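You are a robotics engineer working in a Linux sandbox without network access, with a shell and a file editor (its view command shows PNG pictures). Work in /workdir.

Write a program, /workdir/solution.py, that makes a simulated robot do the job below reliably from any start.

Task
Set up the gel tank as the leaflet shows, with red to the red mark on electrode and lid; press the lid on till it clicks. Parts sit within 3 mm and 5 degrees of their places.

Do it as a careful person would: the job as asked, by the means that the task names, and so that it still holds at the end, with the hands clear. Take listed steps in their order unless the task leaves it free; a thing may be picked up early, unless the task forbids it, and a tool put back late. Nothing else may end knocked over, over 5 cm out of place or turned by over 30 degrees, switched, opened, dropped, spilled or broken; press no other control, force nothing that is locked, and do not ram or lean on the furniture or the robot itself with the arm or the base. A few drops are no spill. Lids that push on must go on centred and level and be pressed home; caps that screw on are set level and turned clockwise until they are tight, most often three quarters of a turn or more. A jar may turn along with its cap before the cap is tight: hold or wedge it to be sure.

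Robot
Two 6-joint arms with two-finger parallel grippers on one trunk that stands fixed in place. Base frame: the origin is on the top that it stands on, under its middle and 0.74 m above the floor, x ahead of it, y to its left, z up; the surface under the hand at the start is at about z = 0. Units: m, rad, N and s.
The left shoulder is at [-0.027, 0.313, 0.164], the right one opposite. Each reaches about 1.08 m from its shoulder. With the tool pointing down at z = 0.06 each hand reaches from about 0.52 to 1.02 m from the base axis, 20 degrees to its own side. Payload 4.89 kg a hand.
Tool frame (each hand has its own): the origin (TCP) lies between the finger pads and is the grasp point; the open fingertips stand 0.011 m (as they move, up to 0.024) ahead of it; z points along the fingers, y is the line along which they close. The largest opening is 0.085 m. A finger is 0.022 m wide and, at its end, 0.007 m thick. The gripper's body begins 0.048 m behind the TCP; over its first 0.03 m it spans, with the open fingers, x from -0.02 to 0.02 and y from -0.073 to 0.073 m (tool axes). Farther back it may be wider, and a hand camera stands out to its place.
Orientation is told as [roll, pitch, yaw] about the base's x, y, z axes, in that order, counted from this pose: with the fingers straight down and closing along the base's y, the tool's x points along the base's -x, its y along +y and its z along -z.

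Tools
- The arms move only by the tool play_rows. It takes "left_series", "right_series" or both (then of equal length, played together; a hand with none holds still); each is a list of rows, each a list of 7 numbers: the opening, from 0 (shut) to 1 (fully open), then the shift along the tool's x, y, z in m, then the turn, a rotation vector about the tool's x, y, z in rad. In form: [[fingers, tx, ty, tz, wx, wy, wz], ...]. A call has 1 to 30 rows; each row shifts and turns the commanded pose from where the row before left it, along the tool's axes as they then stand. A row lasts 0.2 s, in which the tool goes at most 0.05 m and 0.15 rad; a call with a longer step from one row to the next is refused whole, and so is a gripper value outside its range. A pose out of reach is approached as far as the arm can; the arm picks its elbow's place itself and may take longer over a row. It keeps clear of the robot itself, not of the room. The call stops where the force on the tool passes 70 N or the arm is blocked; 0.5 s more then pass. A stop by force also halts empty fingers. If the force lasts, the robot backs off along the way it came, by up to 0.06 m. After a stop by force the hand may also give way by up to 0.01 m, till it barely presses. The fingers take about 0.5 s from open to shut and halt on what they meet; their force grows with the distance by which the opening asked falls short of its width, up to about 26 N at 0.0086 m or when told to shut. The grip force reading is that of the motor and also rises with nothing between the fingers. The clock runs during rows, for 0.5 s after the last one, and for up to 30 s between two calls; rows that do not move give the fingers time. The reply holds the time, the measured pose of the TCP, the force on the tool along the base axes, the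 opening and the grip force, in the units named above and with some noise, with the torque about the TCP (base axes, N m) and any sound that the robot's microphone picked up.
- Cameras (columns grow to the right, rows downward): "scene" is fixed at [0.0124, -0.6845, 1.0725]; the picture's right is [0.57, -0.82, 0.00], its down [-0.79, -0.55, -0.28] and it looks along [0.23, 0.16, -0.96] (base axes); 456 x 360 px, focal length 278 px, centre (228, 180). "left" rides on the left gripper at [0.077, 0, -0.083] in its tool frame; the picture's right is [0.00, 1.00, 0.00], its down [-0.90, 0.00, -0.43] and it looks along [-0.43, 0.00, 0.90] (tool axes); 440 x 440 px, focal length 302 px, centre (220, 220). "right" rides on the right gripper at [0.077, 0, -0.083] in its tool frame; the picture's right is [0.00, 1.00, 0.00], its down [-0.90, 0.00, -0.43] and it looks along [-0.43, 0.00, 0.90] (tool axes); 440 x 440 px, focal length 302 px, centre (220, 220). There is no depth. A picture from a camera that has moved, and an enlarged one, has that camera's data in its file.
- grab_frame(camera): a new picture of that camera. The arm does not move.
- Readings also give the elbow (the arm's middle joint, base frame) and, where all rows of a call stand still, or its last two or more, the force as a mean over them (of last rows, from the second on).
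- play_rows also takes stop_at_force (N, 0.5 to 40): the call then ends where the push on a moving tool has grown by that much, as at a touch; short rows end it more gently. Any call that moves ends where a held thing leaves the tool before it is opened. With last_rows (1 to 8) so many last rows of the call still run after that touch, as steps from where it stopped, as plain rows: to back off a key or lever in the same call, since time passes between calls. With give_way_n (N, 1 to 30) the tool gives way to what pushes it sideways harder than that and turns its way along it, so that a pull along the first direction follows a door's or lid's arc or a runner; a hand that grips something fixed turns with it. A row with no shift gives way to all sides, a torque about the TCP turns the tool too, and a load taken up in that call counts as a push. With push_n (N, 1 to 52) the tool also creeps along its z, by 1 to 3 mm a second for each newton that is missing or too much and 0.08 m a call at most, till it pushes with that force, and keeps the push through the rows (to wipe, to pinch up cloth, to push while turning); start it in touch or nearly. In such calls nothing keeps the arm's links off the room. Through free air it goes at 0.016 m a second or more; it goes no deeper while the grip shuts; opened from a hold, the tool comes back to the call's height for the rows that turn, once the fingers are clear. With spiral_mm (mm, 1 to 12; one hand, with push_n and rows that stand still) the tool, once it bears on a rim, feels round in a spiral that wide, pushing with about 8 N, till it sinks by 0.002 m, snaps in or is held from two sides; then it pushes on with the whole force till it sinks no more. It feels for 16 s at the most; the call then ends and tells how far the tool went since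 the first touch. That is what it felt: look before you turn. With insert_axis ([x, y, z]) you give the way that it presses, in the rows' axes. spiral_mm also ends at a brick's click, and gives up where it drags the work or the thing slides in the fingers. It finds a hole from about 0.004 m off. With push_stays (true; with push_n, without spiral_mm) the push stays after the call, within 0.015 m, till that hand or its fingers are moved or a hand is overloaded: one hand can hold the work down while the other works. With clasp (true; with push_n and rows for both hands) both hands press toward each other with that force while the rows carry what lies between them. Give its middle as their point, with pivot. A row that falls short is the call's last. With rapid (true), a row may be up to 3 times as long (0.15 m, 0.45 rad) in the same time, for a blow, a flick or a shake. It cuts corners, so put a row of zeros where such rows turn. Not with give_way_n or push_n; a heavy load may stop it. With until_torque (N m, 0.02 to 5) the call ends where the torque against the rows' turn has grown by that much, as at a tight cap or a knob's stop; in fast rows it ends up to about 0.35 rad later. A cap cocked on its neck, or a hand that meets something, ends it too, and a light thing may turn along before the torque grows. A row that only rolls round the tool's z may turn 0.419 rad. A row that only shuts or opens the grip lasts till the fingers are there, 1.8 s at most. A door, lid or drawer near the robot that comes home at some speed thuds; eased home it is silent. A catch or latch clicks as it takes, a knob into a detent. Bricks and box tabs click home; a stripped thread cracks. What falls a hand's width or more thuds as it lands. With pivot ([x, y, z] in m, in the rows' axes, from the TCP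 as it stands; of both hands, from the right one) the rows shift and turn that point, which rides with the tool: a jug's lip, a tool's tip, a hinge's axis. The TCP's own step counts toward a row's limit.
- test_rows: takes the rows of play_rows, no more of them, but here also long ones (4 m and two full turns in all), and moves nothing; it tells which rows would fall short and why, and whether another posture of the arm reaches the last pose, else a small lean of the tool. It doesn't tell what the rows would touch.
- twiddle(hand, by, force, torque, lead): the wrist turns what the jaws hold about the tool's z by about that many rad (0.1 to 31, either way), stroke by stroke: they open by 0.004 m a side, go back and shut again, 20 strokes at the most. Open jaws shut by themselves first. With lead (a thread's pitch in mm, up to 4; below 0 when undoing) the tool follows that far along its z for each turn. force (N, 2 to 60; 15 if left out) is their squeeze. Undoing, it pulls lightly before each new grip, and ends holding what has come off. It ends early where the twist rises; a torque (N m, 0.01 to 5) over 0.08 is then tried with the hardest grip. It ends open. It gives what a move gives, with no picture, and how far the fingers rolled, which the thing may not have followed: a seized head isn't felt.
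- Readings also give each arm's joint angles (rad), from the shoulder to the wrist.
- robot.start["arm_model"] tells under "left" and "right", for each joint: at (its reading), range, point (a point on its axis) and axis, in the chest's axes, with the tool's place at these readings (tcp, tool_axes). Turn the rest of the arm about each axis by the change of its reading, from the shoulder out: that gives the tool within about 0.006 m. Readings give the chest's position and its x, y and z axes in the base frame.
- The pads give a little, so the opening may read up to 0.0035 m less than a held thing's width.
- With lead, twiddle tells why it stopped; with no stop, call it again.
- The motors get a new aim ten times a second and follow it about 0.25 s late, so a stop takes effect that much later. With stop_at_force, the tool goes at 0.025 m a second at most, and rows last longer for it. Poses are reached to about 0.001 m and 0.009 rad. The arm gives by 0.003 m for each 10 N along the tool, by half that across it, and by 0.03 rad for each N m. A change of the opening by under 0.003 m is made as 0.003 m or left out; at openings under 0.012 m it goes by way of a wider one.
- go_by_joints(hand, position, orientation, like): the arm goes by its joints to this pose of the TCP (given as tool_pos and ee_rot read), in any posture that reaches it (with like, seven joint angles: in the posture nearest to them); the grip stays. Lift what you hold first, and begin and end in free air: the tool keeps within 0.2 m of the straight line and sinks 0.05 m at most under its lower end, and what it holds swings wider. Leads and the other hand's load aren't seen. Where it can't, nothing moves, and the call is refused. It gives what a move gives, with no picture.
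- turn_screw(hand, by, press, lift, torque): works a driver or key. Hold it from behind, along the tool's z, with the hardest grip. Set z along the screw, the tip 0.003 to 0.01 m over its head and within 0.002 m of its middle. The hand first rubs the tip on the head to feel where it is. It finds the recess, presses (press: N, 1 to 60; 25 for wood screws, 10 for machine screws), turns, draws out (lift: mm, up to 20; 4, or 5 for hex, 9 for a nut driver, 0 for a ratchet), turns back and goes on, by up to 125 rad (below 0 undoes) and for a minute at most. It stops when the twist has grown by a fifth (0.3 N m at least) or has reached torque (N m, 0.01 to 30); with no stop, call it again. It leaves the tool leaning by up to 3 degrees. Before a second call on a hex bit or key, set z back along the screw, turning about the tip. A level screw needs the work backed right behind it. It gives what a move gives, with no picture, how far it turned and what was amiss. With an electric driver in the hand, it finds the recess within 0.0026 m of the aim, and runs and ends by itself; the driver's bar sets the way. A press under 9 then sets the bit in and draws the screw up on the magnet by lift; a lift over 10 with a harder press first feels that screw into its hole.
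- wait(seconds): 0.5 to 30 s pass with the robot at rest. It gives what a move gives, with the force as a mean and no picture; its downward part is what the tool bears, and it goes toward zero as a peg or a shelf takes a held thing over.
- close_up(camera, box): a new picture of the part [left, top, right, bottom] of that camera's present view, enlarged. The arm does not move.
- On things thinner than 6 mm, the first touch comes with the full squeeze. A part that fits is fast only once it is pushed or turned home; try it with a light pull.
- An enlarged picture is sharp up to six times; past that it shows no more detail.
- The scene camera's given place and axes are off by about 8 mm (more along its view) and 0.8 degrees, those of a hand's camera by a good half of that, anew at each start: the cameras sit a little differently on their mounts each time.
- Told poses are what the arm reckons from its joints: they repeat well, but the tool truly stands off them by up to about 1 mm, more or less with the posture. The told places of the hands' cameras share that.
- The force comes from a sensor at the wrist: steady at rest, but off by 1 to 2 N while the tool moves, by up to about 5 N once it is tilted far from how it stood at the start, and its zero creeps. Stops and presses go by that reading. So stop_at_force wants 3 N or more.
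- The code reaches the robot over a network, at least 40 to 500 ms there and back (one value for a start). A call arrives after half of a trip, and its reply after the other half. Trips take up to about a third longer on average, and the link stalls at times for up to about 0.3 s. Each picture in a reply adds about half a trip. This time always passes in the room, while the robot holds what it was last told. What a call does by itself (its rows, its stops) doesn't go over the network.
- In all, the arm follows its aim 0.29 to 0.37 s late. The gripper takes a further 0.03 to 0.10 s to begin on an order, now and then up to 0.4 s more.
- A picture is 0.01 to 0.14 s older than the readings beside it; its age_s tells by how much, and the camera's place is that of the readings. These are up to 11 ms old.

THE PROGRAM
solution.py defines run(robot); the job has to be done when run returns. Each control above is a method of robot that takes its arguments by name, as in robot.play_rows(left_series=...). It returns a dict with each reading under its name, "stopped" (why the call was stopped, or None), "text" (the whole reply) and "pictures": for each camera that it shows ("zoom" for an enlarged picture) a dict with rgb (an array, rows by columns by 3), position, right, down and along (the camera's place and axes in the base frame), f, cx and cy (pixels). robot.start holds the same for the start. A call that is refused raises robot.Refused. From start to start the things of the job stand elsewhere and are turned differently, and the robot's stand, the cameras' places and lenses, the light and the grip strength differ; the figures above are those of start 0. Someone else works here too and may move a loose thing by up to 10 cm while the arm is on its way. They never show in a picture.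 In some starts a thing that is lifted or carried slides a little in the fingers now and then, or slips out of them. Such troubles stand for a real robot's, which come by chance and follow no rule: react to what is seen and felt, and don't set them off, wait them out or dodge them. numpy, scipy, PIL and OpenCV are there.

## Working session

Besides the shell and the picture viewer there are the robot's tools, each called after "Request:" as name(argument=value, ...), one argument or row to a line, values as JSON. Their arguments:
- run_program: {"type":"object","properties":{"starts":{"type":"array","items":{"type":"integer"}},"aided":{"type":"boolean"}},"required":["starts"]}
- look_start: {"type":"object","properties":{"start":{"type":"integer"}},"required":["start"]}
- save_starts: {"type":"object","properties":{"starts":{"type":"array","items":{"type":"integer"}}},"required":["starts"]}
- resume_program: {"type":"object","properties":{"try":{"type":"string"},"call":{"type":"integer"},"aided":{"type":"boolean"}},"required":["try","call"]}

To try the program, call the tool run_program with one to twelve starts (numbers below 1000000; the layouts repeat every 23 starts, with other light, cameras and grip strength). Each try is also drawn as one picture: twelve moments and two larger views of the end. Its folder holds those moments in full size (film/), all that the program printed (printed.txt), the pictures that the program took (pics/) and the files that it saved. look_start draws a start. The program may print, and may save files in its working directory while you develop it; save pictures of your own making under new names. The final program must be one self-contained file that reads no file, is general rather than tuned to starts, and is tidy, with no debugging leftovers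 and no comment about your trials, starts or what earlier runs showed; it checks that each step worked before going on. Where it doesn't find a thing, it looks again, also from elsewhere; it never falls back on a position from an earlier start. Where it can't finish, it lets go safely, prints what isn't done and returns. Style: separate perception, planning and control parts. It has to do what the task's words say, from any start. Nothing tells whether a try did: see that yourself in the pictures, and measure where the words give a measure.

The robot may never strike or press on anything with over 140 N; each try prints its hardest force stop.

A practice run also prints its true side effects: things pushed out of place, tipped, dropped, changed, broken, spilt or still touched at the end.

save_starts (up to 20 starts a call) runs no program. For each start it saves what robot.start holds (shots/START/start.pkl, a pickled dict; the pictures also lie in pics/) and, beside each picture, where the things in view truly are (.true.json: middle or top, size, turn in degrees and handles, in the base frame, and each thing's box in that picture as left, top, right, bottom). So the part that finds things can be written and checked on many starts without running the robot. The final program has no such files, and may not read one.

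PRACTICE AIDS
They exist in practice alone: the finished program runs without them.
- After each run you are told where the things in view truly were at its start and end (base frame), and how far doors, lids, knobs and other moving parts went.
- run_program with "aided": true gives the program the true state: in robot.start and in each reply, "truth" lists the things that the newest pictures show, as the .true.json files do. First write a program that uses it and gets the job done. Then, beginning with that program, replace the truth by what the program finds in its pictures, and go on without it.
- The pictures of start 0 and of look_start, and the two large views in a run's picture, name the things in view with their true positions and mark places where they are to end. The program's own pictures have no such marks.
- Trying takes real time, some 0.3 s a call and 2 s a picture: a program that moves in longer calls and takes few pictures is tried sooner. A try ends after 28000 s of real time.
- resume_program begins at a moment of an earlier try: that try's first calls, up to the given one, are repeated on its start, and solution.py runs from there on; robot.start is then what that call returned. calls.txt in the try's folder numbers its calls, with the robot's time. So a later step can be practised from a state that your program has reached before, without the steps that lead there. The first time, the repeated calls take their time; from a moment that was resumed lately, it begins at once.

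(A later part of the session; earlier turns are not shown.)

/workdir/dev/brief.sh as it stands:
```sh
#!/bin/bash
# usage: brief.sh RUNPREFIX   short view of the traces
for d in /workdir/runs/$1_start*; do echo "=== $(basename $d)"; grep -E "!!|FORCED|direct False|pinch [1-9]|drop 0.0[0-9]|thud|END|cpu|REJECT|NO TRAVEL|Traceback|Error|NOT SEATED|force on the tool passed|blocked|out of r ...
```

Request:
run_program(
  starts=[1,11,12,13,14,17,19,20,21,3,7,10],
  aided=true,
)

```text
start 1: the program ran to its end; ended at 673 s after 316 calls; force stops 0; side effects: none; picture: runs/016_start1/film.png
truly, at the start (base frame, m): gel tank middle [0.63, 0.283, 0.024], turned 133.0 degrees; gel carrier middle [0.503, 0.197, 0.018], turned 163.0 degrees; black electrode plate middle [0.238, 0.153, 0.038], turned 45.0 degrees; red electrode plate middle [0.268, 0.183, 0.038], turned 45.0 degrees; casting gate middle [0.298, 0.213, 0.025], turned 45.0 degrees; casting gate middle [0.327, 0.243, 0.025], turned 45.0 degrees; green well comb middle [0.786, 0.546, 0.028], turned 45.0 degrees; yellow well comb middle [0.727, 0.486, 0.028], turned 45.0 degrees; purple well comb middle [0.757, 0.516, 0.028], turned 45.0 degrees; safety lid middle [0.652, 0.699, 0.032], turned 1.0 degrees; gel tank leaflet middle [0.359, 0.51, 0.133], turned 41.0 degrees
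truly, at the end (base frame, m): gel tank middle [0.63, 0.283, 0.024], turned 133.0 degrees; gel carrier middle [0.631, 0.283, 0.044], turned 133.0 degrees; black electrode plate middle [0.697, 0.211, 0.048], turned 133.0 degrees; red electrode plate middle [0.564, 0.354, 0.048], turned 133.0 degrees; casting gate middle [0.592, 0.325, 0.047], turned 133.0 degrees; casting gate middle [0.669, 0.241, 0.047], turned 133.0 degrees; green well comb middle [0.65, 0.263, 0.054], turned -47.0 degrees; yellow well comb middle [0.631, 0.283, 0.054], turned -47.0 degrees; purple well comb middle [0.612, 0.304, 0.054], turned 133.0 degrees; safety lid middle [0.63, 0.283, 0.072], turned 133.0 degrees; gel tank leaflet middle [0.349, 0.537, 0.133], turned 48.0 degrees
Looking again: the black electrode slipped out of the fingers.
Looking again: the purple comb slipped out of the fingers.
Looking again: the purple comb slipped out of the fingers.
The gel tank is set up and its lid has clicked.

start 11: the program ran to its end; ended at 813 s after 431 calls; force stops 0; side effects: none; picture: runs/016_start11/film.png
truly, at the start (base frame, m): gel tank middle [0.109, -0.658, 0.024], turned 178.0 degrees; gel carrier middle [0.35, -0.592, 0.018], turned 84.0 degrees; black electrode plate middle [0.29, -0.227, 0.038], turned -90.0 degrees; red electrode plate middle [0.29, -0.269, 0.038], turned -90.0 degrees; casting gate middle [0.29, -0.311, 0.025], turned -90.0 degrees; casting gate middle [0.29, -0.353, 0.025], turned -90.0 degrees; green well comb middle [0.18, -0.892, 0.028], turned -90.0 degrees; yellow well comb middle [0.18, -0.808, 0.028], turned -90.0 degrees; purple well comb middle [0.18, -0.85, 0.028], turned -90.0 degrees; safety lid middle [0.301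, -0.849, 0.032], turned -92.0 degrees; crusted electrode middle [0.37, 0.15, 0.023], turned -90.0 degrees; scrap dish middle [0.24, 0.05, 0.013], turned -90.0 degrees; gel tank leaflet middle [0.498, -0.565, 0.133], turned -90.0 degrees
truly, at the end (base frame, m): gel tank middle [0.109, -0.658, 0.024], turned 178.0 degrees; gel carrier middle [0.109, -0.658, 0.044], turned -2.0 degrees; black electrode plate middle [0.206, -0.661, 0.048], turned 178.0 degrees; red electrode plate middle [0.011, -0.654, 0.048], turned 178.0 degrees; casting gate middle [0.051, -0.656, 0.047], turned 178.0 degrees; casting gate middle [0.165, -0.66, 0.047], turned 178.0 degrees; green well comb middle [0.18, -0.892, 0.028], turned -90.0 degrees; yellow well comb middle [0.244, -0.793, 0.028], turned -90.0 degrees; purple well comb middle [0.081, -0.656, 0.054], turned 178.0 degrees; safety lid middle [0.302, -0.849, 0.032], turned -92.0 degrees; clamp nut middle [0.22, 0.262, 0.12], turned -90.0 degrees; clamp bar middle [0.22, 0.35, 0.105], turned -90.0 degrees; electrode cover middle [0.22, 0.35, 0.1], turned -90.0 degrees
Looking again: the yellow comb slipped out of the fingers.
Looking again: the yellow comb is not where it was.
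Looking again: the yellow comb is not where it was.
Looking again: the yellow comb is not where it was.
Looking again: the yellow comb is not where it was.
Looking again: the yellow comb is not where it was.
Looking again: the yellow comb is not where it was.
Looking again: the yellow comb is not where it was.
Looking again: the yellow comb is not where it was.
Looking again: the yellow comb is not where it was.
Looking again: the yellow comb is not where it was.
Looking again: the yellow comb is not where it was.
Looking again: the yellow comb is not where it was.
Looking again: the yellow comb is not where it was.
Stopped: the yellow comb could not be put in.
Not done: yellow comb, green comb, lid.

start 12: the program ran to its end; ended at 677 s after 358 calls; force stops 0; side effects: none; picture: runs/016_start12/film.png
truly, at the start (base frame, m): gel tank middle [0.454, 0.195, 0.024], turned 142.0 degrees; gel carrier middle [0.322, 0.063, 0.018], turned -56.0 degrees; black electrode plate middle [0.168, 0.083, 0.038], turned 45.0 degrees; red electrode plate middle [0.197, 0.112, 0.038], turned 45.0 degrees; casting gate middle [0.227, 0.142, 0.025], turned 45.0 degrees; casting gate middle [0.257, 0.172, 0.025], turned 45.0 degrees; green well comb middle [0.716, 0.475, 0.028], turned 45.0 degrees; yellow well comb middle [0.656, 0.416, 0.028], turned 45.0 degrees; purple well comb middle [0.686, 0.445, 0.028], turned 45.0 degrees; safety lid middle [0.814, 0.516, 0.032], turned -49.0 degrees; gel tank leaflet middle [0.356, 0.554, 0.133], turned 29.0 degrees
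truly, at the end (base frame, m): gel tank middle [0.452, 0.195, 0.024], turned 142.0 degrees; gel carrier middle [0.452, 0.195, 0.044], turned -38.0 degrees; black electrode plate middle [0.53, 0.134, 0.048], turned 142.0 degrees; red electrode plate middle [0.376, 0.256, 0.048], turned 142.0 degrees; casting gate middle [0.497, 0.16, 0.047], turned 142.0 degrees; casting gate middle [0.408, 0.23, 0.047], turned 142.0 degrees; green well comb middle [0.474, 0.177, 0.054], turned -38.0 degrees; yellow well comb middle [0.452, 0.195, 0.054], turned -38.0 degrees; purple well comb middle [0.43, 0.212, 0.054], turned -38.0 degrees; safety lid middle [0.452, 0.195, 0.072], turned 142.0 degrees; gel tank leaflet middle [0.356, 0.554, 0.133], turned 29.0 degrees
Looking again: the carrier slipped out of the fingers.
Looking again: the yellow comb slipped out of the fingers.
Looking again: the yellow comb is not where it was.
Looking again: the hand did not get down to the yellow comb.
Looking again: the hand did not get down to the yellow comb.
Looking again: the hand did not get down to the yellow comb.
The gel tank is set up and its lid has clicked.

start 13: the program ran to its end; ended at 861 s after 410 calls; force stops 0; side effects: none; picture: runs/016_start13/film.png
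truly, at the start (base frame, m): gel tank middle [0.252, -0.55, 0.024], turned 100.0 degrees; gel carrier middle [0.118, -0.254, 0.018], turned -179.0 degrees; black electrode plate middle [0.34, -0.177, 0.038], turned -90.0 degrees; red electrode plate middle [0.34, -0.219, 0.038], turned -90.0 degrees; casting gate middle [0.34, -0.261, 0.025], turned -90.0 degrees; casting gate middle [0.34, -0.303, 0.025], turned -90.0 degrees; green well comb middle [0.23, -0.842, 0.028], turned -90.0 degrees; yellow well comb middle [0.23, -0.758, 0.028], turned -90.0 degrees; purple well comb middle [0.23, -0.8, 0.028], turned -90.0 degrees; safety lid middle [0.375, -0.795, 0.032], turned 90.0 degrees; gel tank leaflet middle [0.581, -0.598, 0.133], turned -95.0 degrees; crusted electrode middle [0.42, 0.2, 0.023], turned -90.0 degrees; scrap dish middle [0.29, 0.1, 0.013], turned -90.0 degrees
truly, at the end (base frame, m): gel tank middle [0.252, -0.55, 0.024], turned 99.0 degrees; gel carrier middle [0.252, -0.55, 0.044], turned 99.0 degrees; black electrode plate middle [0.268, -0.647, 0.048], turned 99.0 degrees; red electrode plate middle [0.236, -0.453, 0.048], turned -80.0 degrees; casting gate middle [0.243, -0.494, 0.047], turned -81.0 degrees; casting gate middle [0.262, -0.606, 0.047], turned -81.0 degrees; green well comb middle [0.23, -0.842, 0.028], turned -90.0 degrees; yellow well comb middle [0.23, -0.812, 0.007], turned -180.0 degrees; purple well comb middle [0.248, -0.522, 0.054], turned -81.0 degrees; safety lid middle [0.375, -0.795, 0.032], turned 90.0 degrees; gel tank leaflet middle [0.581, -0.598, 0.133], turned -95.0 degrees; electrode cover middle [0.27, 0.4, 0.1], turned -90.0 degrees
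Looking again: the black electrode slipped out of the fingers.
Looking again: the way to the carrier is not free.
Looking again: the carrier slipped out of the fingers.
Looking again: the carrier is not where it was.
Looking again: the yellow comb slipped out of the fingers.
Looking again: the yellow comb can't be reached.
Looking again: the yellow comb can't be reached.
Looking again: the yellow comb can't be reached.
Looking again: the yellow comb can't be reached.
Looking again: the yellow comb can't be reached.
Looking again: the yellow comb can't be reached.
Looking again: the yellow comb can't be reached.
Looking again: the yellow comb can't be reached.
Looking again: the yellow comb can't be reached.
Looking again: the yellow comb can't be reached.
Looking again: the yellow comb can't be reached.
Looking again: the yellow comb can't be reached.
Looking again: the yellow comb can't be reached.
Stopped: the yellow comb could not be put in.
Not done: yellow comb, green comb, lid.

start 14: the program ran to its end; ended at 474 s after 273 calls; force stops 0; side effects: none; picture: runs/016_start14/film.png
truly, at the start (base frame, m): gel tank middle [0.498, 0.288, 0.024], turned 66.0 degrees; gel carrier middle [0.478, -0.006, 0.018], turned 71.0 degrees; black electrode plate middle [0.168, 0.083, 0.038], turned 45.0 degrees; red electrode plate middle [0.197, 0.112, 0.038], turned 45.0 degrees; casting gate middle [0.227, 0.142, 0.025], turned 45.0 degrees; casting gate middle [0.257, 0.172, 0.025], turned 45.0 degrees; green well comb middle [0.716, 0.475, 0.028], turned 45.0 degrees; yellow well comb middle [0.656, 0.416, 0.028], turned 45.0 degrees; purple well comb middle [0.686, 0.445, 0.028], turned 45.0 degrees; safety lid middle [0.629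, 0.582, 0.032], turned 48.0 degrees; gel tank leaflet middle [0.35, 0.578, 0.133], turned 41.0 degrees
truly, at the end (base frame, m): gel tank middle [0.499, 0.287, 0.024], turned 66.0 degrees; gel carrier middle [0.499, 0.287, 0.044], turned 66.0 degrees; black electrode plate middle [0.46, 0.198, 0.048], turned 66.0 degrees; red electrode plate middle [0.539, 0.376, 0.048], turned 66.0 degrees; casting gate middle [0.476, 0.235, 0.047], turned 66.0 degrees; casting gate middle [0.522, 0.339, 0.047], turned 66.0 degrees; green well comb middle [0.488, 0.262, 0.054], turned 66.0 degrees; yellow well comb middle [0.5, 0.287, 0.054], turned 66.0 degrees; purple well comb middle [0.511, 0.313, 0.054], turned 66.0 degrees; safety lid middle [0.499, 0.287, 0.072], turned 66.0 degrees; gel tank leaflet middle [0.35, 0.578, 0.133], turned 41.0 degrees
Looking again: the purple comb slipped out of the fingers.
The gel tank is set up and its lid has clicked.

start 17: the program ran to its end; ended at 521 s after 248 calls; force stops 0; side effects: none; picture: runs/016_start17/film.png
truly, at the start (base frame, m): gel tank middle [0.616, 0.329, 0.024], turned -165.0 degrees; gel carrier middle [0.448, 0.108, 0.018], turned 67.0 degrees; black electrode plate middle [0.238, 0.153, 0.038], turned 45.0 degrees; red electrode plate middle [0.268, 0.183, 0.038], turned 45.0 degrees; casting gate middle [0.298, 0.213, 0.025], turned 45.0 degrees; casting gate middle [0.327, 0.243, 0.025], turned 45.0 degrees; green well comb middle [0.786, 0.546, 0.028], turned 45.0 degrees; yellow well comb middle [0.727, 0.486, 0.028], turned 45.0 degrees; purple well comb middle [0.757, 0.516, 0.028], turned 45.0 degrees; safety lid middle [0.675, 0.616, 0.032], turned 45.0 degrees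; gel tank leaflet middle [0.376, 0.595, 0.133], turned 55.0 degrees
truly, at the end (base frame, m): gel tank middle [0.616, 0.33, 0.024], turned -166.0 degrees; gel carrier middle [0.616, 0.33, 0.044], turned -166.0 degrees; black electrode plate middle [0.711, 0.354, 0.048], turned 14.0 degrees; red electrode plate middle [0.521, 0.306, 0.048], turned 14.0 degrees; casting gate middle [0.561, 0.316, 0.047], turned 14.0 degrees; casting gate middle [0.671, 0.344, 0.047], turned 14.0 degrees; green well comb middle [0.643, 0.338, 0.054], turned 14.0 degrees; yellow well comb middle [0.616, 0.33, 0.054], turned 14.0 degrees; purple well comb middle [0.588, 0.324, 0.054], turned 14.0 degrees; safety lid middle [0.616, 0.33, 0.072], turned -166.0 degrees; gel tank leaflet middle [0.376, 0.595, 0.133], turned 55.0 degrees
Looking again: the yellow comb slipped out of the fingers.
The gel tank is set up and its lid has clicked.

start 19: the program ran to its end; ended at 797 s after 372 calls; force stops 0; side effects: none; picture: runs/016_start19/film.png
truly, at the start (base frame, m): gel tank middle [0.591, 0.222, 0.024], turned 150.0 degrees; gel carrier middle [0.435, 0.112, 0.018], turned 146.0 degrees; black electrode plate middle [0.238, 0.153, 0.038], turned 45.0 degrees; red electrode plate middle [0.268, 0.183, 0.038], turned 45.0 degrees; casting gate middle [0.298, 0.213, 0.025], turned 45.0 degrees; casting gate middle [0.327, 0.242, 0.025], turned 45.0 degrees; green well comb middle [0.786, 0.546, 0.028], turned 45.0 degrees; yellow well comb middle [0.727, 0.486, 0.028], turned 45.0 degrees; purple well comb middle [0.757, 0.516, 0.028], turned 45.0 degrees; safety lid middle [0.643, 0.607, 0.032], turned -124.0 degrees; gel tank leaflet middle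 [0.359, 0.592, 0.133], turned 45.0 degrees
truly, at the end (base frame, m): gel tank middle [0.591, 0.221, 0.024], turned 150.0 degrees; gel carrier middle [0.591, 0.221, 0.044], turned 150.0 degrees; black electrode plate middle [0.675, 0.172, 0.048], turned 150.0 degrees; red electrode plate middle [0.505, 0.27, 0.048], turned 150.0 degrees; casting gate middle [0.542, 0.25, 0.047], turned -30.0 degrees; casting gate middle [0.64, 0.193, 0.047], turned -31.0 degrees; green well comb middle [0.786, 0.546, 0.028], turned 45.0 degrees; yellow well comb middle [0.727, 0.486, 0.028], turned 45.0 degrees; purple well comb middle [0.569, 0.233, 0.033], turned -122.0 degrees; safety lid middle [0.643, 0.607, 0.032], turned -124.0 degrees; gel tank leaflet middle [0.359, 0.592, 0.133], turned 45.0 degrees
Looking again: the carrier slipped out of the fingers.
Looking again: the purple comb slipped out of the fingers.
Looking again: the purple comb slipped out of the fingers.
Looking again: the purple comb can't be reached.
Looking again: the purple comb can't be reached.
Looking again: the purple comb can't be reached.
Looking again: the purple comb can't be reached.
Looking again: the purple comb can't be reached.
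Looking again: the purple comb can't be reached.
Looking again: the purple comb can't be reached.
Looking again: the purple comb can't be reached.
Looking again: the purple comb can't be reached.
Looking again: the purple comb can't be reached.
Looking again: the purple comb can't be reached.
Stopped: the purple comb could not be put in.
Not done: purple comb, yellow comb, green comb, lid.

start 20: the program ran to its end; ended at 335 s after 184 calls; force stops 0; side effects: gt comb yellow on the floor; picture: runs/016_start20/film.png
truly, at the start (base frame, m): gel tank middle [0.701, 0.26, 0.024], turned 40.0 degrees; gel carrier middle [0.494, 0.238, 0.018], turned 87.0 degrees; black electrode plate middle [0.38, 0.295, 0.038], turned 45.0 degrees; red electrode plate middle [0.409, 0.325, 0.038], turned 45.0 degrees; casting gate middle [0.439, 0.354, 0.025], turned 45.0 degrees; casting gate middle [0.469, 0.384, 0.025], turned 45.0 degrees; green well comb middle [0.928, 0.687, 0.028], turned 45.0 degrees; yellow well comb middle [0.868, 0.628, 0.028], turned 45.0 degrees; purple well comb middle [0.898, 0.658, 0.028], turned 45.0 degrees; safety lid middle [0.791, 0.511, 0.032], turned 170.0 degrees; gel tank leaflet middle [0.533, 0.712, 0.133], turned 63.0 degrees
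truly, at the end (base frame, m): gel tank middle [0.702, 0.26, 0.024], turned 41.0 degrees; gel carrier middle [0.702, 0.26, 0.044], turned 41.0 degrees; black electrode plate middle [0.627, 0.196, 0.048], turned 41.0 degrees; red electrode plate middle [0.776, 0.323, 0.048], turned 41.0 degrees; casting gate middle [0.745, 0.297, 0.047], turned 40.0 degrees; casting gate middle [0.658, 0.222, 0.047], turned 41.0 degrees; green well comb middle [0.928, 0.687, 0.028], turned 45.0 degrees; yellow well comb middle [1.186, 0.159, -0.737], turned 81.0 degrees; purple well comb middle [0.723, 0.278, 0.054], turned 40.0 degrees; safety lid middle [0.791, 0.511, 0.032], turned 170.0 degrees
Looking again: the yellow comb slipped out of the fingers.
Stopped: the yellow comb was not found again.
Not done: yellow comb, green comb, lid.

start 21: the program ran to its end; ended at 411 s after 243 calls; force stops 0; side effects: none; picture: runs/016_start21/film.png
truly, at the start (base frame, m): gel tank middle [0.51, 0.264, 0.024], turned 138.0 degrees; gel carrier middle [0.374, 0.114, 0.018], turned 44.0 degrees; black electrode plate middle [0.238, 0.153, 0.038], turned 45.0 degrees; red electrode plate middle [0.268, 0.183, 0.038], turned 45.0 degrees; casting gate middle [0.298, 0.213, 0.025], turned 45.0 degrees; casting gate middle [0.327, 0.243, 0.025], turned 45.0 degrees; green well comb middle [0.786, 0.546, 0.028], turned 45.0 degrees; yellow well comb middle [0.727, 0.486, 0.028], turned 45.0 degrees; purple well comb middle [0.757, 0.516, 0.028], turned 45.0 degrees; safety lid middle [0.594, 0.541, 0.032], turned 55.0 degrees; gel tank leaflet middle [0.353, 0.579, 0.133], turned 46.0 degrees
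truly, at the end (base frame, m): gel tank middle [0.51, 0.264, 0.024], turned 138.0 degrees; gel carrier middle [0.51, 0.264, 0.044], turned 137.0 degrees; black electrode plate middle [0.582, 0.198, 0.048], turned 137.0 degrees; red electrode plate middle [0.438, 0.33, 0.048], turned 138.0 degrees; casting gate middle [0.552, 0.226, 0.047], turned 138.0 degrees; casting gate middle [0.468, 0.302, 0.047], turned -43.0 degrees; green well comb middle [0.531, 0.246, 0.054], turned -43.0 degrees; yellow well comb middle [0.511, 0.265, 0.054], turned -43.0 degrees; purple well comb middle [0.49, 0.284, 0.054], turned -43.0 degrees; safety lid middle [0.51, 0.264, 0.072], turned 137.0 degrees; gel tank leaflet middle [0.353, 0.579, 0.133], turned 46.0 degrees
Looking again: the green comb slipped out of the fingers.
The gel tank is set up and its lid has clicked.

start 3: the program ran to its end; ended at 483 s after 259 calls; force stops 0; side effects: none; picture: runs/016_start3/film.png
truly, at the start (base frame, m): gel tank middle [0.615, 0.258, 0.024], turned 74.0 degrees; gel carrier middle [0.308, 0.047, 0.018], turned -8.0 degrees; black electrode plate middle [0.238, 0.153, 0.038], turned 45.0 degrees; red electrode plate middle [0.268, 0.183, 0.038], turned 45.0 degrees; casting gate middle [0.298, 0.213, 0.025], turned 45.0 degrees; casting gate middle [0.327, 0.242, 0.025], turned 45.0 degrees; green well comb middle [0.786, 0.546, 0.028], turned 45.0 degrees; yellow well comb middle [0.727, 0.486, 0.028], turned 45.0 degrees; purple well comb middle [0.757, 0.516, 0.028], turned 45.0 degrees; safety lid middle [0.61, 0.537, 0.032], turned -129.0 degrees; gel tank leaflet middle [0.364, 0.547, 0.133], turned 50.0 degrees
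truly, at the end (base frame, m): gel tank middle [0.615, 0.257, 0.024], turned 75.0 degrees; gel carrier middle [0.614, 0.257, 0.044], turned 75.0 degrees; black electrode plate middle [0.589, 0.163, 0.048], turned 74.0 degrees; red electrode plate middle [0.641, 0.352, 0.048], turned 74.0 degrees; casting gate middle [0.599, 0.202, 0.047], turned 74.0 degrees; casting gate middle [0.629, 0.313, 0.047], turned 74.0 degrees; green well comb middle [0.606, 0.23, 0.054], turned 75.0 degrees; yellow well comb middle [0.614, 0.257, 0.054], turned 74.0 degrees; purple well comb middle [0.622, 0.284, 0.054], turned 74.0 degrees; safety lid middle [0.615, 0.257, 0.072], turned 75.0 degrees; gel tank leaflet middle [0.364, 0.547, 0.133], turned 50.0 degrees
Looking again: the purple comb slipped out of the fingers.
The gel tank is set up and its lid has clicked.

start 7: the program ran to its end; ended at 576 s after 303 calls; force stops 0; side effects: none; picture: runs/016_start7/film.png
truly, at the start (base frame, m): gel tank middle [0.284, -0.581, 0.024], turned 25.0 degrees; gel carrier middle [0.223, -0.136, 0.018], turned 75.0 degrees; black electrode plate middle [0.34, -0.177, 0.038], turned -90.0 degrees; red electrode plate middle [0.34, -0.219, 0.038], turned -90.0 degrees; casting gate middle [0.34, -0.261, 0.025], turned -90.0 degrees; casting gate middle [0.34, -0.303, 0.025], turned -90.0 degrees; green well comb middle [0.23, -0.842, 0.028], turned -90.0 degrees; yellow well comb middle [0.23, -0.758, 0.028], turned -90.0 degrees; purple well comb middle [0.23, -0.8, 0.028], turned -90.0 degrees; safety lid middle [0.38, -0.913, 0.032], turned 133.0 degrees; scrap dish middle [0.29, 0.1, 0.013], turned -90.0 degrees; crusted electrode middle [0.42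, 0.2, 0.023], turned -90.0 degrees; clamp nut middle [0.27, 0.312, 0.12], turned -90.0 degrees
truly, at the end (base frame, m): gel tank middle [0.283, -0.58, 0.024], turned 25.0 degrees; gel carrier middle [0.284, -0.58, 0.044], turned 25.0 degrees; black electrode plate middle [0.195, -0.622, 0.048], turned -155.0 degrees; red electrode plate middle [0.372, -0.539, 0.048], turned -155.0 degrees; casting gate middle [0.335, -0.556, 0.047], turned -155.0 degrees; casting gate middle [0.232, -0.604, 0.047], turned -155.0 degrees; green well comb middle [0.258, -0.592, 0.054], turned -155.0 degrees; yellow well comb middle [0.284, -0.58, 0.054], turned -155.0 degrees; purple well comb middle [0.31, -0.569, 0.054], turned -155.0 degrees; safety lid middle [0.283, -0.58, 0.072], turned 25.0 degrees; gel tank leaflet middle [0.59, -0.476, 0.133], turned -83.0 degrees
Looking again: the carrier slipped out of the fingers.
Looking again: the carrier is not where it was.
Looking again: the first gate slipped out of the fingers.
Looking again: the green comb slipped out of the fingers.
The gel tank is set up and its lid has clicked.

start 10: the program ran to its end; ended at 503 s after 268 calls; force stops 0; side effects: none; picture: runs/016_start10/film.png
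truly, at the start (base frame, m): gel tank middle [0.297, -0.605, 0.025], turned -121.0 degrees; gel carrier middle [0.179, -0.224, 0.018], turned -169.0 degrees; black electrode plate middle [0.34, -0.177, 0.038], turned -90.0 degrees; red electrode plate middle [0.34, -0.219, 0.038], turned -90.0 degrees; casting gate middle [0.34, -0.261, 0.025], turned -90.0 degrees; casting gate middle [0.34, -0.303, 0.025], turned -90.0 degrees; green well comb middle [0.23, -0.842, 0.028], turned -90.0 degrees; yellow well comb middle [0.23, -0.758, 0.028], turned -90.0 degrees; purple well comb middle [0.23, -0.8, 0.028], turned -90.0 degrees; safety lid middle [0.476, -0.875, 0.032], turned 23.0 degrees; gel tank leaflet middle [0.589, -0.491, 0.133], turned -91.0 degrees; scrap dish middle [0.29, 0.1, 0.013], turned -90.0 degrees; crusted electrode middle [0.42, 0.2, 0.023], turned -90.0 degrees; clamp nut middle [0.27, 0.312, 0.12], turned -90.0 degrees
truly, at the end (base frame, m): gel tank middle [0.298, -0.606, 0.025], turned -121.0 degrees; gel carrier middle [0.298, -0.606, 0.045], turned 59.0 degrees; black electrode plate middle [0.348, -0.522, 0.048], turned -121.0 degrees; red electrode plate middle [0.248, -0.69, 0.048], turned -121.0 degrees; casting gate middle [0.269, -0.655, 0.048], turned -121.0 degrees; casting gate middle [0.328, -0.557, 0.047], turned -121.0 degrees; green well comb middle [0.313, -0.582, 0.054], turned -121.0 degrees; yellow well comb middle [0.298, -0.606, 0.055], turned -121.0 degrees; purple well comb middle [0.283, -0.63, 0.055], turned -121.0 degrees; safety lid middle [0.298, -0.606, 0.073], turned -121.0 degrees; gel tank leaflet middle [0.589, -0.491, 0.133], turned -91.0 degrees
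Looking again: the purple comb slipped out of the fingers.
Looking again: the purple comb slipped out of the fingers.
Looking again: the lid slipped out of the fingers.
The gel tank is set up and its lid has clicked.
```

```bash
cd /workdir && dev/brief.sh 016 170 | head -220
```

```text
=== 016_start1
 131.5     #59 in row 10 (left hand): the held thing left the tool; the commanded pose is now the measured one thud F [-0.1 -0.2  0.4] gap 0.0
 134.4   !! Setback the black electrode slipped out of the fingers
 151.1  NOT SEATED black electrode [139.7 265.4 -13.7]
 315.3   !! Setback the purple comb slipped out of the fingers
 339.8  NOT SEATED purple comb [  57.5 -250.7  -26. ]
 357.9   FORCED DROP purple comb 2 of 14 [737.7 470.  148.9]
 362.7   !! Setback the purple comb slipped out of the fingers
 379.9   REJECT purple comb 0.34/179 moved 2.5mm 1.2deg err [-8.  -4.1  8.8] yaw 98.4/99.0 tilt 122.7/90
 405.1  NOT SEATED purple comb [ 225.8 -239.3  -51.3]
 417.9   = direct False pinch 1 merit -0.005 drop 0.0 tilt 38/38 tip [-5.2  0.  34.7]
 476.8  NOT SEATED purple comb [ -90.8 -190.8  -51.1]
 476.8   = direct True pinch 1 merit -0.026 drop 0.008 tilt 53/37 tip [-7.2  0.  33.3]
 610.7   = direct True pinch 1 merit 0.022 drop 0.0 tilt 8/7 tip [ 0.   5.6 50.5]
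 672.6 END [('tank', [0.0, 0.0, 24.0], 0.0, 0), ('carrier', [-1.0, -1.0, 44.0], 0.0, 0), ('black electrode', [-98.0, 0.0, 48.0], 0.0, 0), ('red electrode', [97.0, -0.0, 4
 672.6 cpu 80 calls 316 pics 80
=== 016_start10
 277.3   FORCED DROP purple comb 1 of 6 [ 250.4 -759.7  155.3]
 280.7   !! Setback the purple comb slipped out of the fingers
 295.6  NOT SEATED purple comb [174.4  40.8 -26.5]
 310.6   !! Setback the purple comb slipped out of the fingers
 326.5  NOT SEATED purple comb [174.5  40.6 -25.9]
 444.5   !! Setback the lid slipped out of the fingers
 502.2 END [('tank', [0.0, 0.0, 25.0], 0.0, 0), ('carrier', [0.0, 0.0, 45.0], 0.0, 0), ('black electrode', [-98.0, -0.0, 48.0], 0.0, 0), ('red electrode', [98.0, 0.0, 48.
 502.2 cpu 55 calls 268 pics 68
=== 016_start11
 287.3   FORCED DROP yellow comb 2 of 12 [ 154.8 -772.7  147.2]
 291.4   !! Setback the yellow comb slipped out of the fingers
 305.7   REJECT yellow comb 0.39/205 moved 1.9mm 5.4deg err [-0.2  1.6  0.8] yaw -92.4/-90.0 tilt 14.3/90
 318.4  NOT SEATED yellow comb [-139.6  129.3  -26.1]
 329.1   REJECT yellow comb 0.47/61 moved 1.2mm 0.2deg err [1.  1.2 0.3] yaw 89.5/-90.0 tilt 90.0/90
 329.1   !! Setback the yellow comb is not where it was
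 344.1   REJECT yellow comb 0.43/151 moved 3.9mm 5.8deg err [1.3 1.3 0.3] yaw 91.1/-90.0 tilt 90.0/90
 356.7  NOT SEATED yellow comb [-140.3  129.4  -26.2]
 360.9   REJECT yellow comb 0.48/61 moved 0.7mm 0.4deg err [1.3 1.3 0.3] yaw -90.4/-90.0 tilt 90.0/90
 360.9   !! Setback the yellow comb is not where it was
 376.1  NOT SEATED yellow comb [-140.2  129.5  -26.3]
 381.0   REJECT yellow comb 0.47/61 moved 0.5mm 0.4deg err [1.  1.  0.1] yaw -90.4/-90.0 tilt 90.0/90
 381.0   !! Setback the yellow comb is not where it was
 395.8  NOT SEATED yellow comb [-140.4  129.2  -26.2]
 400.8   REJECT yellow comb 0.48/61 moved 0.5mm 0.0deg err [0.9 1.3 0.2] yaw -90.6/-90.0 tilt 90.0/90
 400.8   !! Setback the yellow comb is not where it was
 415.8   REJECT yellow comb 0.39/118 moved 2.1mm 1.8deg err [-10.1   1.4   8.7] yaw -92.3/-90.0 tilt 113.7/90
 428.2  NOT SEATED yellow comb [-140.1  129.1  -26.3]
 435.2   REJECT yellow comb 0.48/61 moved 0.8mm 0.2deg err [0.9 1.2 0.1] yaw 89.3/-90.0 tilt 90.0/90
 435.2   !! Setback the yellow comb is not where it was
 449.9   REJECT yellow comb 0.32/160 moved 4.1mm 4.4deg err [-4.9  2.3  5.2] yaw 89.5/-90.0 tilt 110.1/90
 452.3    REJECT yellow comb 0.45/182 moved 1.6mm 2.6deg err [-7.4  2.7  6.2] yaw 88.2/-90.0 tilt 111.9/90
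 452.3    = False
 457.4    REJECT yellow comb 0.55/265 moved 17.2mm 24.5deg err [0.5 1.5 0. ] yaw 89.2/-90.0 tilt 90.0/90
 457.4    = False
 475.4  NOT SEATED yellow comb [-139.8  129.   -26. ]
 481.4   REJECT yellow comb 0.47/61 moved 1.4mm 0.0deg err [1.1 1.  0.4] yaw -90.7/-90.0 tilt 90.0/90
 481.4   !! Setback the yellow comb is not where it was
 496.1   REJECT yellow comb 0.35/160 moved 2.8mm 1.9deg err [-5.6  2.3  3.4] yaw -92.4/-90.0 tilt 111.1/90
 498.5    REJECT yellow comb 0.51/148 moved 2.7mm 4.4deg err [-8.5  3.1  6.2] yaw -91.6/-90.0 tilt 116.7/90
 498.5    = False
 505.4    REJECT yellow comb 0.47/243 moved 1.3mm 179.6deg err [-7.3  2.8  6.6] yaw 88.0/-90.0 tilt 111.6/90
 505.4    = False
 512.1    REJECT yellow comb 0.54/314 moved 14.1mm 178.0deg err [0.5 1.7 0.8] yaw 89.1/-90.0 tilt 90.5/90
 512.1    = False
 530.9  NOT SEATED yellow comb [-139.7  129.5  -26.2]
 541.4   REJECT yellow comb 0.47/61 moved 1.3mm 0.3deg err [1.3 1.2 0.2] yaw 89.5/-90.0 tilt 90.0/90
 541.4   !! Setback the yellow comb is not where it was
 555.9  NOT SEATED yellow comb [-140.5  129.4  -26.3]
 560.8   REJECT yellow comb 0.47/61 moved 0.2mm 0.3deg err [1.  1.2 0.1] yaw 89.5/-90.0 tilt 90.0/90
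 560.8   !! Setback the yellow comb is not where it was
 566.9    REJECT yellow comb 0.55/101 moved 15.0mm 20.3deg err [-7.   0.8  6.1] yaw 89.4/-90.0 tilt 110.1/90
 566.9    = False
 570.3    REJECT yellow comb 0.46/136 moved 20.3mm 27.3deg err [-9.1  2.8  8.9] yaw 88.1/-90.0 tilt 117.2/90
 570.3    = False
 581.3    REJECT yellow comb 0.49/265 moved 1.2mm 1.6deg err [ 1.2  2.1 -0.2] yaw 89.3/-90.0 tilt 88.9/90
 581.3    = False
 587.0    REJECT yellow comb 0.55/325 moved 0.5mm 0.9deg err [1.  1.4 0.3] yaw 90.6/-90.0 tilt 89.6/90
 587.0    = False
 605.0  NOT SEATED yellow comb [-139.8  129.   -26. ]
 612.2   REJECT yellow comb 0.48/61 moved 1.4mm 0.1deg err [1.4 1.3 0.4] yaw 89.4/-90.0 tilt 90.0/90
 612.2   !! Setback the yellow comb is not where it was
 626.6   REJECT yellow comb 0.33/166 moved 1.9mm 1.7deg err [-5.5  2.7  5.4] yaw 89.0/-90.0 tilt 111.0/90
 629.0    REJECT yellow comb 0.50/159 moved 2.6mm 179.3deg err [-8.1  2.8  7.2] yaw -92.4/-90.0 tilt 115.2/90
 629.0    = False
 635.7    REJECT yellow comb 0.55/162 moved 1.7mm 2.8deg err [-6.8  2.7  4.9] yaw 88.6/-90.0 tilt 109.8/90
 635.7    = False
 642.1    REJECT yellow comb 0.53/314 moved 14.6mm 22.1deg err [0.6 1.6 0.8] yaw 89.3/-90.0 tilt 90.4/90
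 642.1    = False
 660.7  NOT SEATED yellow comb [-139.8  129.3  -26.4]
 671.2   REJECT yellow comb 0.48/61 moved 0.6mm 0.4deg err [0.6 1.  0. ] yaw -90.3/-90.0 tilt 90.0/90
 671.2   !! Setback the yellow comb is not where it was
 685.9  NOT SEATED yellow comb [-140.5  129.5  -26.2]
 690.8   REJECT yellow comb 0.47/61 moved 0.2mm 0.3deg err [0.9 1.2 0.3] yaw -90.4/-90.0 tilt 90.0/90
 690.8   !! Setback the yellow comb is not where it was
 705.5   REJECT yellow comb 0.42/116 moved 1.0mm 3.5deg err [-8.3  1.6  9.2] yaw 88.2/-90.0 tilt 111.7/90
 717.7  NOT SEATED yellow comb [-140.2  129.1  -26.2]
 724.8   REJECT yellow comb 0.48/61 moved 1.1mm 0.2deg err [1.5 1.3 0.3] yaw 89.3/-90.0 tilt 90.0/90
 724.8   !! Setback the yellow comb is not where it was
 739.3   REJECT yellow comb 0.39/157 moved 0.9mm 0.6deg err [-9.6  2.2  8.7] yaw 89.1/-90.0 tilt 119.4/90
 741.8    REJECT yellow comb 0.52/126 moved 2.6mm 1.3deg err [-8.5  2.9  6.4] yaw 89.0/-90.0 tilt 118.5/90
 741.8    = False
 748.4    REJECT yellow comb 0.52/171 moved 1.7mm 1.4deg err [-8.3  2.7  7.3] yaw 88.4/-90.0 tilt 118.6/90
 748.4    = False
 755.0    REJECT yellow comb 0.54/331 moved 19.9mm 178.2deg err [0.7 1.7 0.7] yaw -90.9/-90.0 tilt 90.4/90
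 755.0    = False
 773.5  NOT SEATED yellow comb [-139.8  129.6  -26.3]
 784.1   REJECT yellow comb 0.48/61 moved 0.9mm 0.3deg err [1.  1.2 0.1] yaw 89.6/-90.0 tilt 90.0/90
 784.1   !! Setback the yellow comb is not where it was
 798.5   REJECT yellow comb 0.24/179 moved 1.8mm 1.1deg err [12.3  1.4 38.7] yaw -94.1/-90.0 tilt 117.8/90
 810.4  NOT SEATED yellow comb [-140.4  129.3  -26.1]
 810.4  !! Stuck the yellow comb could not be put in
 813.1 END [('tank', [0.0, 0.0, 24.0], 0.0, 0), ('carrier', [0.0, 0.0, 44.0], 0.0, 0), ('black electrode', [-97.0, -0.0, 48.0], 0.0, 0), ('red electrode', [98.0, -1.0, 48
 813.1 cpu 153 calls 431 pics 173
=== 016_start12
 179.3   !! Setback the carrier slipped out of the fingers
 187.1  NOT SEATED carrier [ 20.4 183.  -26.2]
 330.4   FORCED DROP yellow comb 12 of 15 [486.6 214.9 151.1]
 336.4   !! Setback the yellow comb slipped out of the fingers
 351.0  NOT SEATED yellow comb [ -25.1 -111.1  -51.5]
 362.9   = direct False pinch 1 merit 0.038 drop 0.0 tilt 0/0 tip [-1.5  0.  34. ]
 416.2  NOT SEATED yellow comb [-135.3 -119.9  -52.7]
 416.2   = direct True pinch 1 merit -0.013 drop 0.004 tilt 61/30 tip [ 8.   0.  34.5]
 453.2  NOT SEATED yellow comb [-1.1 -0.5  5.7]
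 459.1   REJECT yellow comb 0.12/47 moved 0.9mm 0.3deg err [ 0.3 -1.3  0.6] yaw 142.1/-38.0 tilt 0.1/50
 459.1   !! Setback the yellow comb is not where it was
 474.0  NOT SEATED yellow comb [-0.5 -0.9  5.3]
 485.4   !! Setback the hand did not get down to the yellow comb
 500.4  NOT SEATED yellow comb [-0.2 -0.9  5.2]
 514.2   !! Setback the hand did not get down to the yellow comb
 528.4  NOT SEATED yellow comb [-0.1  0.2  5.6]
 545.3   !! Setback the hand did not get down to the yellow comb
 559.7  NOT SEATED yellow comb [ 1.8 -0.7  6.5]
 559.7   = direct True pinch 1 merit 0.024 drop 0.0 tilt 38/15 tip [-6.1  0.  36.8]
 676.8 END [('tank', [-0.0, 0.0, 24.0], 0.0, 0), ('carrier', [-0.0, 0.0, 44.0], 0.0, 0), ('black electrode', [-99.0, 0.0, 48.0], 0.0, 0), ('red electrode', [97.0, -1.0, 4
 676.8 cpu 97 calls 358 pics 97
=== 016_start13
 120.6     #59 in row 20 (right hand): the held thing left the tool; the commanded pose is now the measured one thud F [0.2 0.  0.1] gap 0.0
 125.4   !! Setback the black electrode slipped out of the fingers
 141.4  NOT SEATED black electrode [  79.9 -114.1  -13.5]
 199.1   NO TRAVEL to [ 148.4 -253.1   95.3] from [ 151.5 -252.8  101.5]
 199.1   !! Setback the way to the carrier is not free
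 208.4  NOT SEATED carrier [313.   84.5 -25.3]
 208.4   = direct True pinch 3 merit 0.019 drop 0.0 tilt 8/7 tip [10.9 25.5 26. ]
 227.4   !! Setback the carrier slipped out of the fingers
 236.1  NOT SEATED carrier [322.2  25.  -25.3]
 243.2   REJECT carrier 0.17/393 moved 1.5mm 0.0deg err [-40.3  58.6   0. ] yaw 171.7/172.0 tilt 0.0/0
 243.2   !! Setback the carrier is not where it was
 252.0  NOT SEATED carrier [260.6  -5.4 -25.3]
 404.0   FORCED DROP yellow comb 0 of 9 [ 230.  -760.3  149.5]
 407.4   !! Setback the yellow comb slipped out of the fingers
 423.0  NOT SEATED yellow comb [-261.3   66.5  -47.8]
 434.4   !! Setback the yellow comb can't be reached
 458.5   REJECT yellow comb 0.42/99 moved 0.9mm 1.2deg err [-0.   0.4  0.5] yaw -11.9/-180.0 tilt 93.5/90
 472.2  NOT SEATED yellow comb [-260.8   66.6  -47.1]
 487.9   !! Setback the yellow comb can't be reached
 510.6  NOT SEATED yellow comb [-256.1   64.2  -47.1]
 519.8   !! Setback the yellow comb can't be reached
 542.1  NOT SEATED yellow comb [-256.2   64.1  -47. ]
 551.2   !! Setback the yellow comb can't be reached
 573.4  NOT SEATED yellow comb [-256.    64.3  -46.8]
 583.1   !! Setback the yellow comb can't be reached
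 604.6  NOT SEATED yellow comb [-256.2   64.3  -47.2]
 613.5   !! Setback the yellow comb can't be reached
 634.7  NOT SEATED yellow comb [-255.9   64.3  -46.8]
 644.4   !! Setback the yellow comb can't be reached
 666.0  NOT SEATED yellow comb [-255.8   64.1  -46.8]
 675.6   !! Setback the yellow comb can't be reached
 697.4  NOT SEATED yellow comb [-255.9   64.2  -47.6]
 707.2   !! Setback the yellow comb can't be reached
 730.9  NOT SEATED yellow comb [-256.1   64.3  -47.5]
 740.5   !! Setback the yellow comb can't be reached
 763.3  NOT SEATED yellow comb [-256.3   64.2  -47.2]
 773.3   !! Setback the yellow comb can't be reached
 795.0  NOT SEATED yellow comb [-256.1   64.3  -47.7]
 804.7   !! Setback the yellow comb can't be reached
 826.3  NOT SEATED yellow comb [-256.1   64.1  -47.4]
 835.7   !! Setback the yellow comb can't be reached
 856.9  NOT SEATED yellow comb [-255.9   64.3  -47.3]
 856.9  !! Stuck the yellow comb could not be put in
 860.3 END [('tank', [0.0, 0.0, 24.0], 0.0, 0), ('carrier', [0.0, 0.0, 44.0], 0.0, 0), ('black electrode', [-98.0, -1.0, 48.0], 0.0, 0), ('red electrode', [98.0, 1.0, 48.
 860.3 cpu 226 calls 410 pics 156
=== 016_start14
 243.0   FORCED DROP purple comb 2 of 8 [628.8 390.6 161.1]
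 247.0   !! Setback the purple comb slipped out of the fingers
 260.8  NOT SEATED purple comb [ 182.  -100.4  -15. ]
 280.5   = direct False pinch 1 merit 0.035 drop 0.0 tilt 1/0 tip [ 0.5  0.  18.3]
 321.3  NOT SEATED purple comb [ 154.  -222.5  -51.3]
 321.3   = direct True pinch 1 merit -0.007 drop 0.004 tilt 59/30 tip [-7.4  0.  36. ]
 473.9 END [('tank', [0.0, 0.0, 24.0], 0.0, 0), ('carrier', [0.0, 0.0, 44.0], 0.0, 0), ('black electrode', [-97.0, -1.0, 48.0], 0.0, 0), ('red electrode', [98.0, -0.0, 48
 473.9 cpu 68 calls 273 pics 67
=== 016_start17
 349.0   FORCED DROP yellow comb 5 of 7 [616.5 327.6 167.4]
 354.6   !! Setback the yellow comb slipped out of the fingers
 371.8  NOT SEATED yellow comb [ -58.4 -136.3  -26.2]
 371.8   = direct True pinch 0 merit 0.001 drop 0.004 tilt 30/60 tip [  0.  -28.   32.1]
 520.0 END [('tank', [-0.0, 0.0, 24.0], 0.0, 0), ('carrier', [-0.0, 0.0, 44.0], 0.0, 0), ('black electrode', [-98.0, -0.0, 48.0], 0.0, 0), ('red electrode', [98.0, 0.0, 4
 520.0 cpu 50 calls 248 pics 61
=== 016_start19
 180.1   !! Setback the carrier slipped out of the fingers
 187.4  NOT SEATED carrier [ 81.3 181.6 -26.1]
 294.7   FORCED DROP purple comb 7 of 14 [665.4 335.  167.6]
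 296.8     #159 play_rows   thud F [ 0.7  0.  -0.5] gap 0.0198
 299.7   !! Setback the purple comb slipped out of the fingers
 314.3  NOT SEATED purple comb [ -47.1 -147.9  -51.6]
 325.9   = direct False pinch 1 merit 0.037 drop 0.0 tilt 0/0 tip [ 1.5  0.  34. ]
 380.1  NOT SEATED purple comb [ -57.4 -177.3  -52. ]
 380.1   = direct True pinch 1 merit 0.002 drop 0.004 tilt 53/38 tip [-7.2  0.  35.3]
 402.3     #206 in row 15 (left hand): the held thing left the tool; the commanded pose is now the measured one thud F [1.  0.6 0. ] gap 0.0
 405.9   !! Setback the purple comb slipped out of the fingers
 421.2  NOT SEATED purple comb [ -3.7   1.2 -21.3]
 433.1   !! Setback the purple comb can't be reached
 455.8  NOT SEATED purple comb [ -3.4 -21.  -21.6]
 467.6   !! Setback the purple comb can't be reached
 492.0  NOT SEATED purple comb [ -3.7   1.6 -21.4]
 502.2   !! Setback the purple comb can't be reached
 526.2  NOT SEATED purple comb [ -3.7   1.6 -21.9]
 535.7   !! Setback the purple comb can't be reached
 558.9  NOT SEATED purple comb [ -3.6   1.3 -23.3]
 569.0   !! Setback the purple comb can't be reached
 592.2  NOT SEATED purple comb [ -3.3   1.5 -23.4]
 602.1   !! Setback the purple comb can't be reached
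 626.0  NOT SEATED purple comb [ -3.7   1.6 -21.7]
 635.8   !! Setback the purple comb can't be reached
```

```bash
cd /workdir && export OMP_NUM_THREADS=1 OPENBLAS_NUM_THREADS=1 && cat dev/show.py && sed -n '/FORCED DROP/,+45p' runs/016_start11/trace.txt | cut -c1-160
```

```text
UPTO=60;exec(open('/workdir/dev/env.py').read())
L=load(sys.argv[1]);ims=[]
for i in eval(sys.argv[2]):
    e=L[i];p=pic(e);T=dict(L[min(i+1,len(L)-1)]['places'])
    if e['hold']: T[e['hold'][0]]=e['tool']@e['hold'][1]
    im=draw(p,T if len(sys.argv)<6 else {},scale=440/p.rgb.shape[0]*float(sys.argv[4]) if len(sys.argv)>4 else 440/p.rgb.shape[0])
    cv2.putText(im,f"{i} {e['tag']}",(3,14),0,0.45,(0,0,255),1);ims.append(im)
mont(ims,int(sys.argv[3]) if len(sys.argv)>3 else 4,'/workdir/dev/m.png')
 287.3   FORCED DROP yellow comb 2 of 12 [ 154.8 -772.7  147.2]
 291.4   !! Setback the yellow comb slipped out of the fingers
 291.4  > put_back #156
 291.4  > search_for yellow comb #156
 293.7   pic 38 look
 296.7   pic 39 look
 296.7   > hunt yellow comb #160
 296.7    accept yellow comb 0.70/126 moved 70.5mm 176.4deg err [ 0.6 -0.4  1.5] yaw -87.0/-90.0 tilt 13.4/90
 296.7    = True
 300.6   pic 40 look
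 303.1   pic 41 look
 305.7   pic 42 look
 305.7   REJECT yellow comb 0.39/205 moved 1.9mm 5.4deg err [-0.2  1.6  0.8] yaw -92.4/-90.0 tilt 14.3/90
 308.2   pic 43 look
 308.2   > hunt yellow comb #168
 308.2    accept yellow comb 0.90/166 moved 33.5mm 179.4deg err [1.  0.9 0.4] yaw 90.4/-90.0 tilt 89.9/90
 308.2    = True
 312.9   pic 44 look
 315.4   pic 45 look
 318.4   pic 46 look
 318.4   accept yellow comb 0.86/164 moved 1.4mm 0.9deg err [-0.1  1.6  0.4] yaw 89.7/-90.0 tilt 90.0/90
 318.4  NOT SEATED yellow comb [-139.6  129.3  -26.1]
 318.4  > plan yellow comb #174
 318.4   = direct True pinch 0 merit 0.030 drop 0.0 tilt 30/60 tip [ 0.  29.3 32.8]
 318.4  > take yellow comb #174
 329.1   pic 47 take
 329.1   REJECT yellow comb 0.47/61 moved 1.2mm 0.2deg err [1.  1.2 0.3] yaw 89.5/-90.0 tilt 90.0/90
 329.1   !! Setback the yellow comb is not where it was
 329.1  > put_back #177
 329.1  > search_for yellow comb #177
 332.3   pic 48 look
 335.2   pic 49 look
 335.2   > hunt yellow comb #181
 335.2    accept yellow comb 0.60/91 moved 42.7mm 174.9deg err [-1.4 -0.6  0.4] yaw 91.4/-90.0 tilt 84.8/90
 335.2    = True
 338.9   pic 50 look
 341.4   pic 51 look
 344.1   pic 52 look
 344.1   REJECT yellow comb 0.43/151 moved 3.9mm 5.8deg err [1.3 1.3 0.3] yaw 91.1/-90.0 tilt 90.0/90
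 346.6   pic 53 look
 346.6   > hunt yellow comb #189
 346.6    accept yellow comb 0.69/172 moved 42.4mm 177.9deg err [0.2 1.5 0.4] yaw -90.8/-90.0 tilt 90.1/90
 346.6    = True
 351.4   pic 54 look
 353.8   pic 55 look
 356.7   pic 56 look
```

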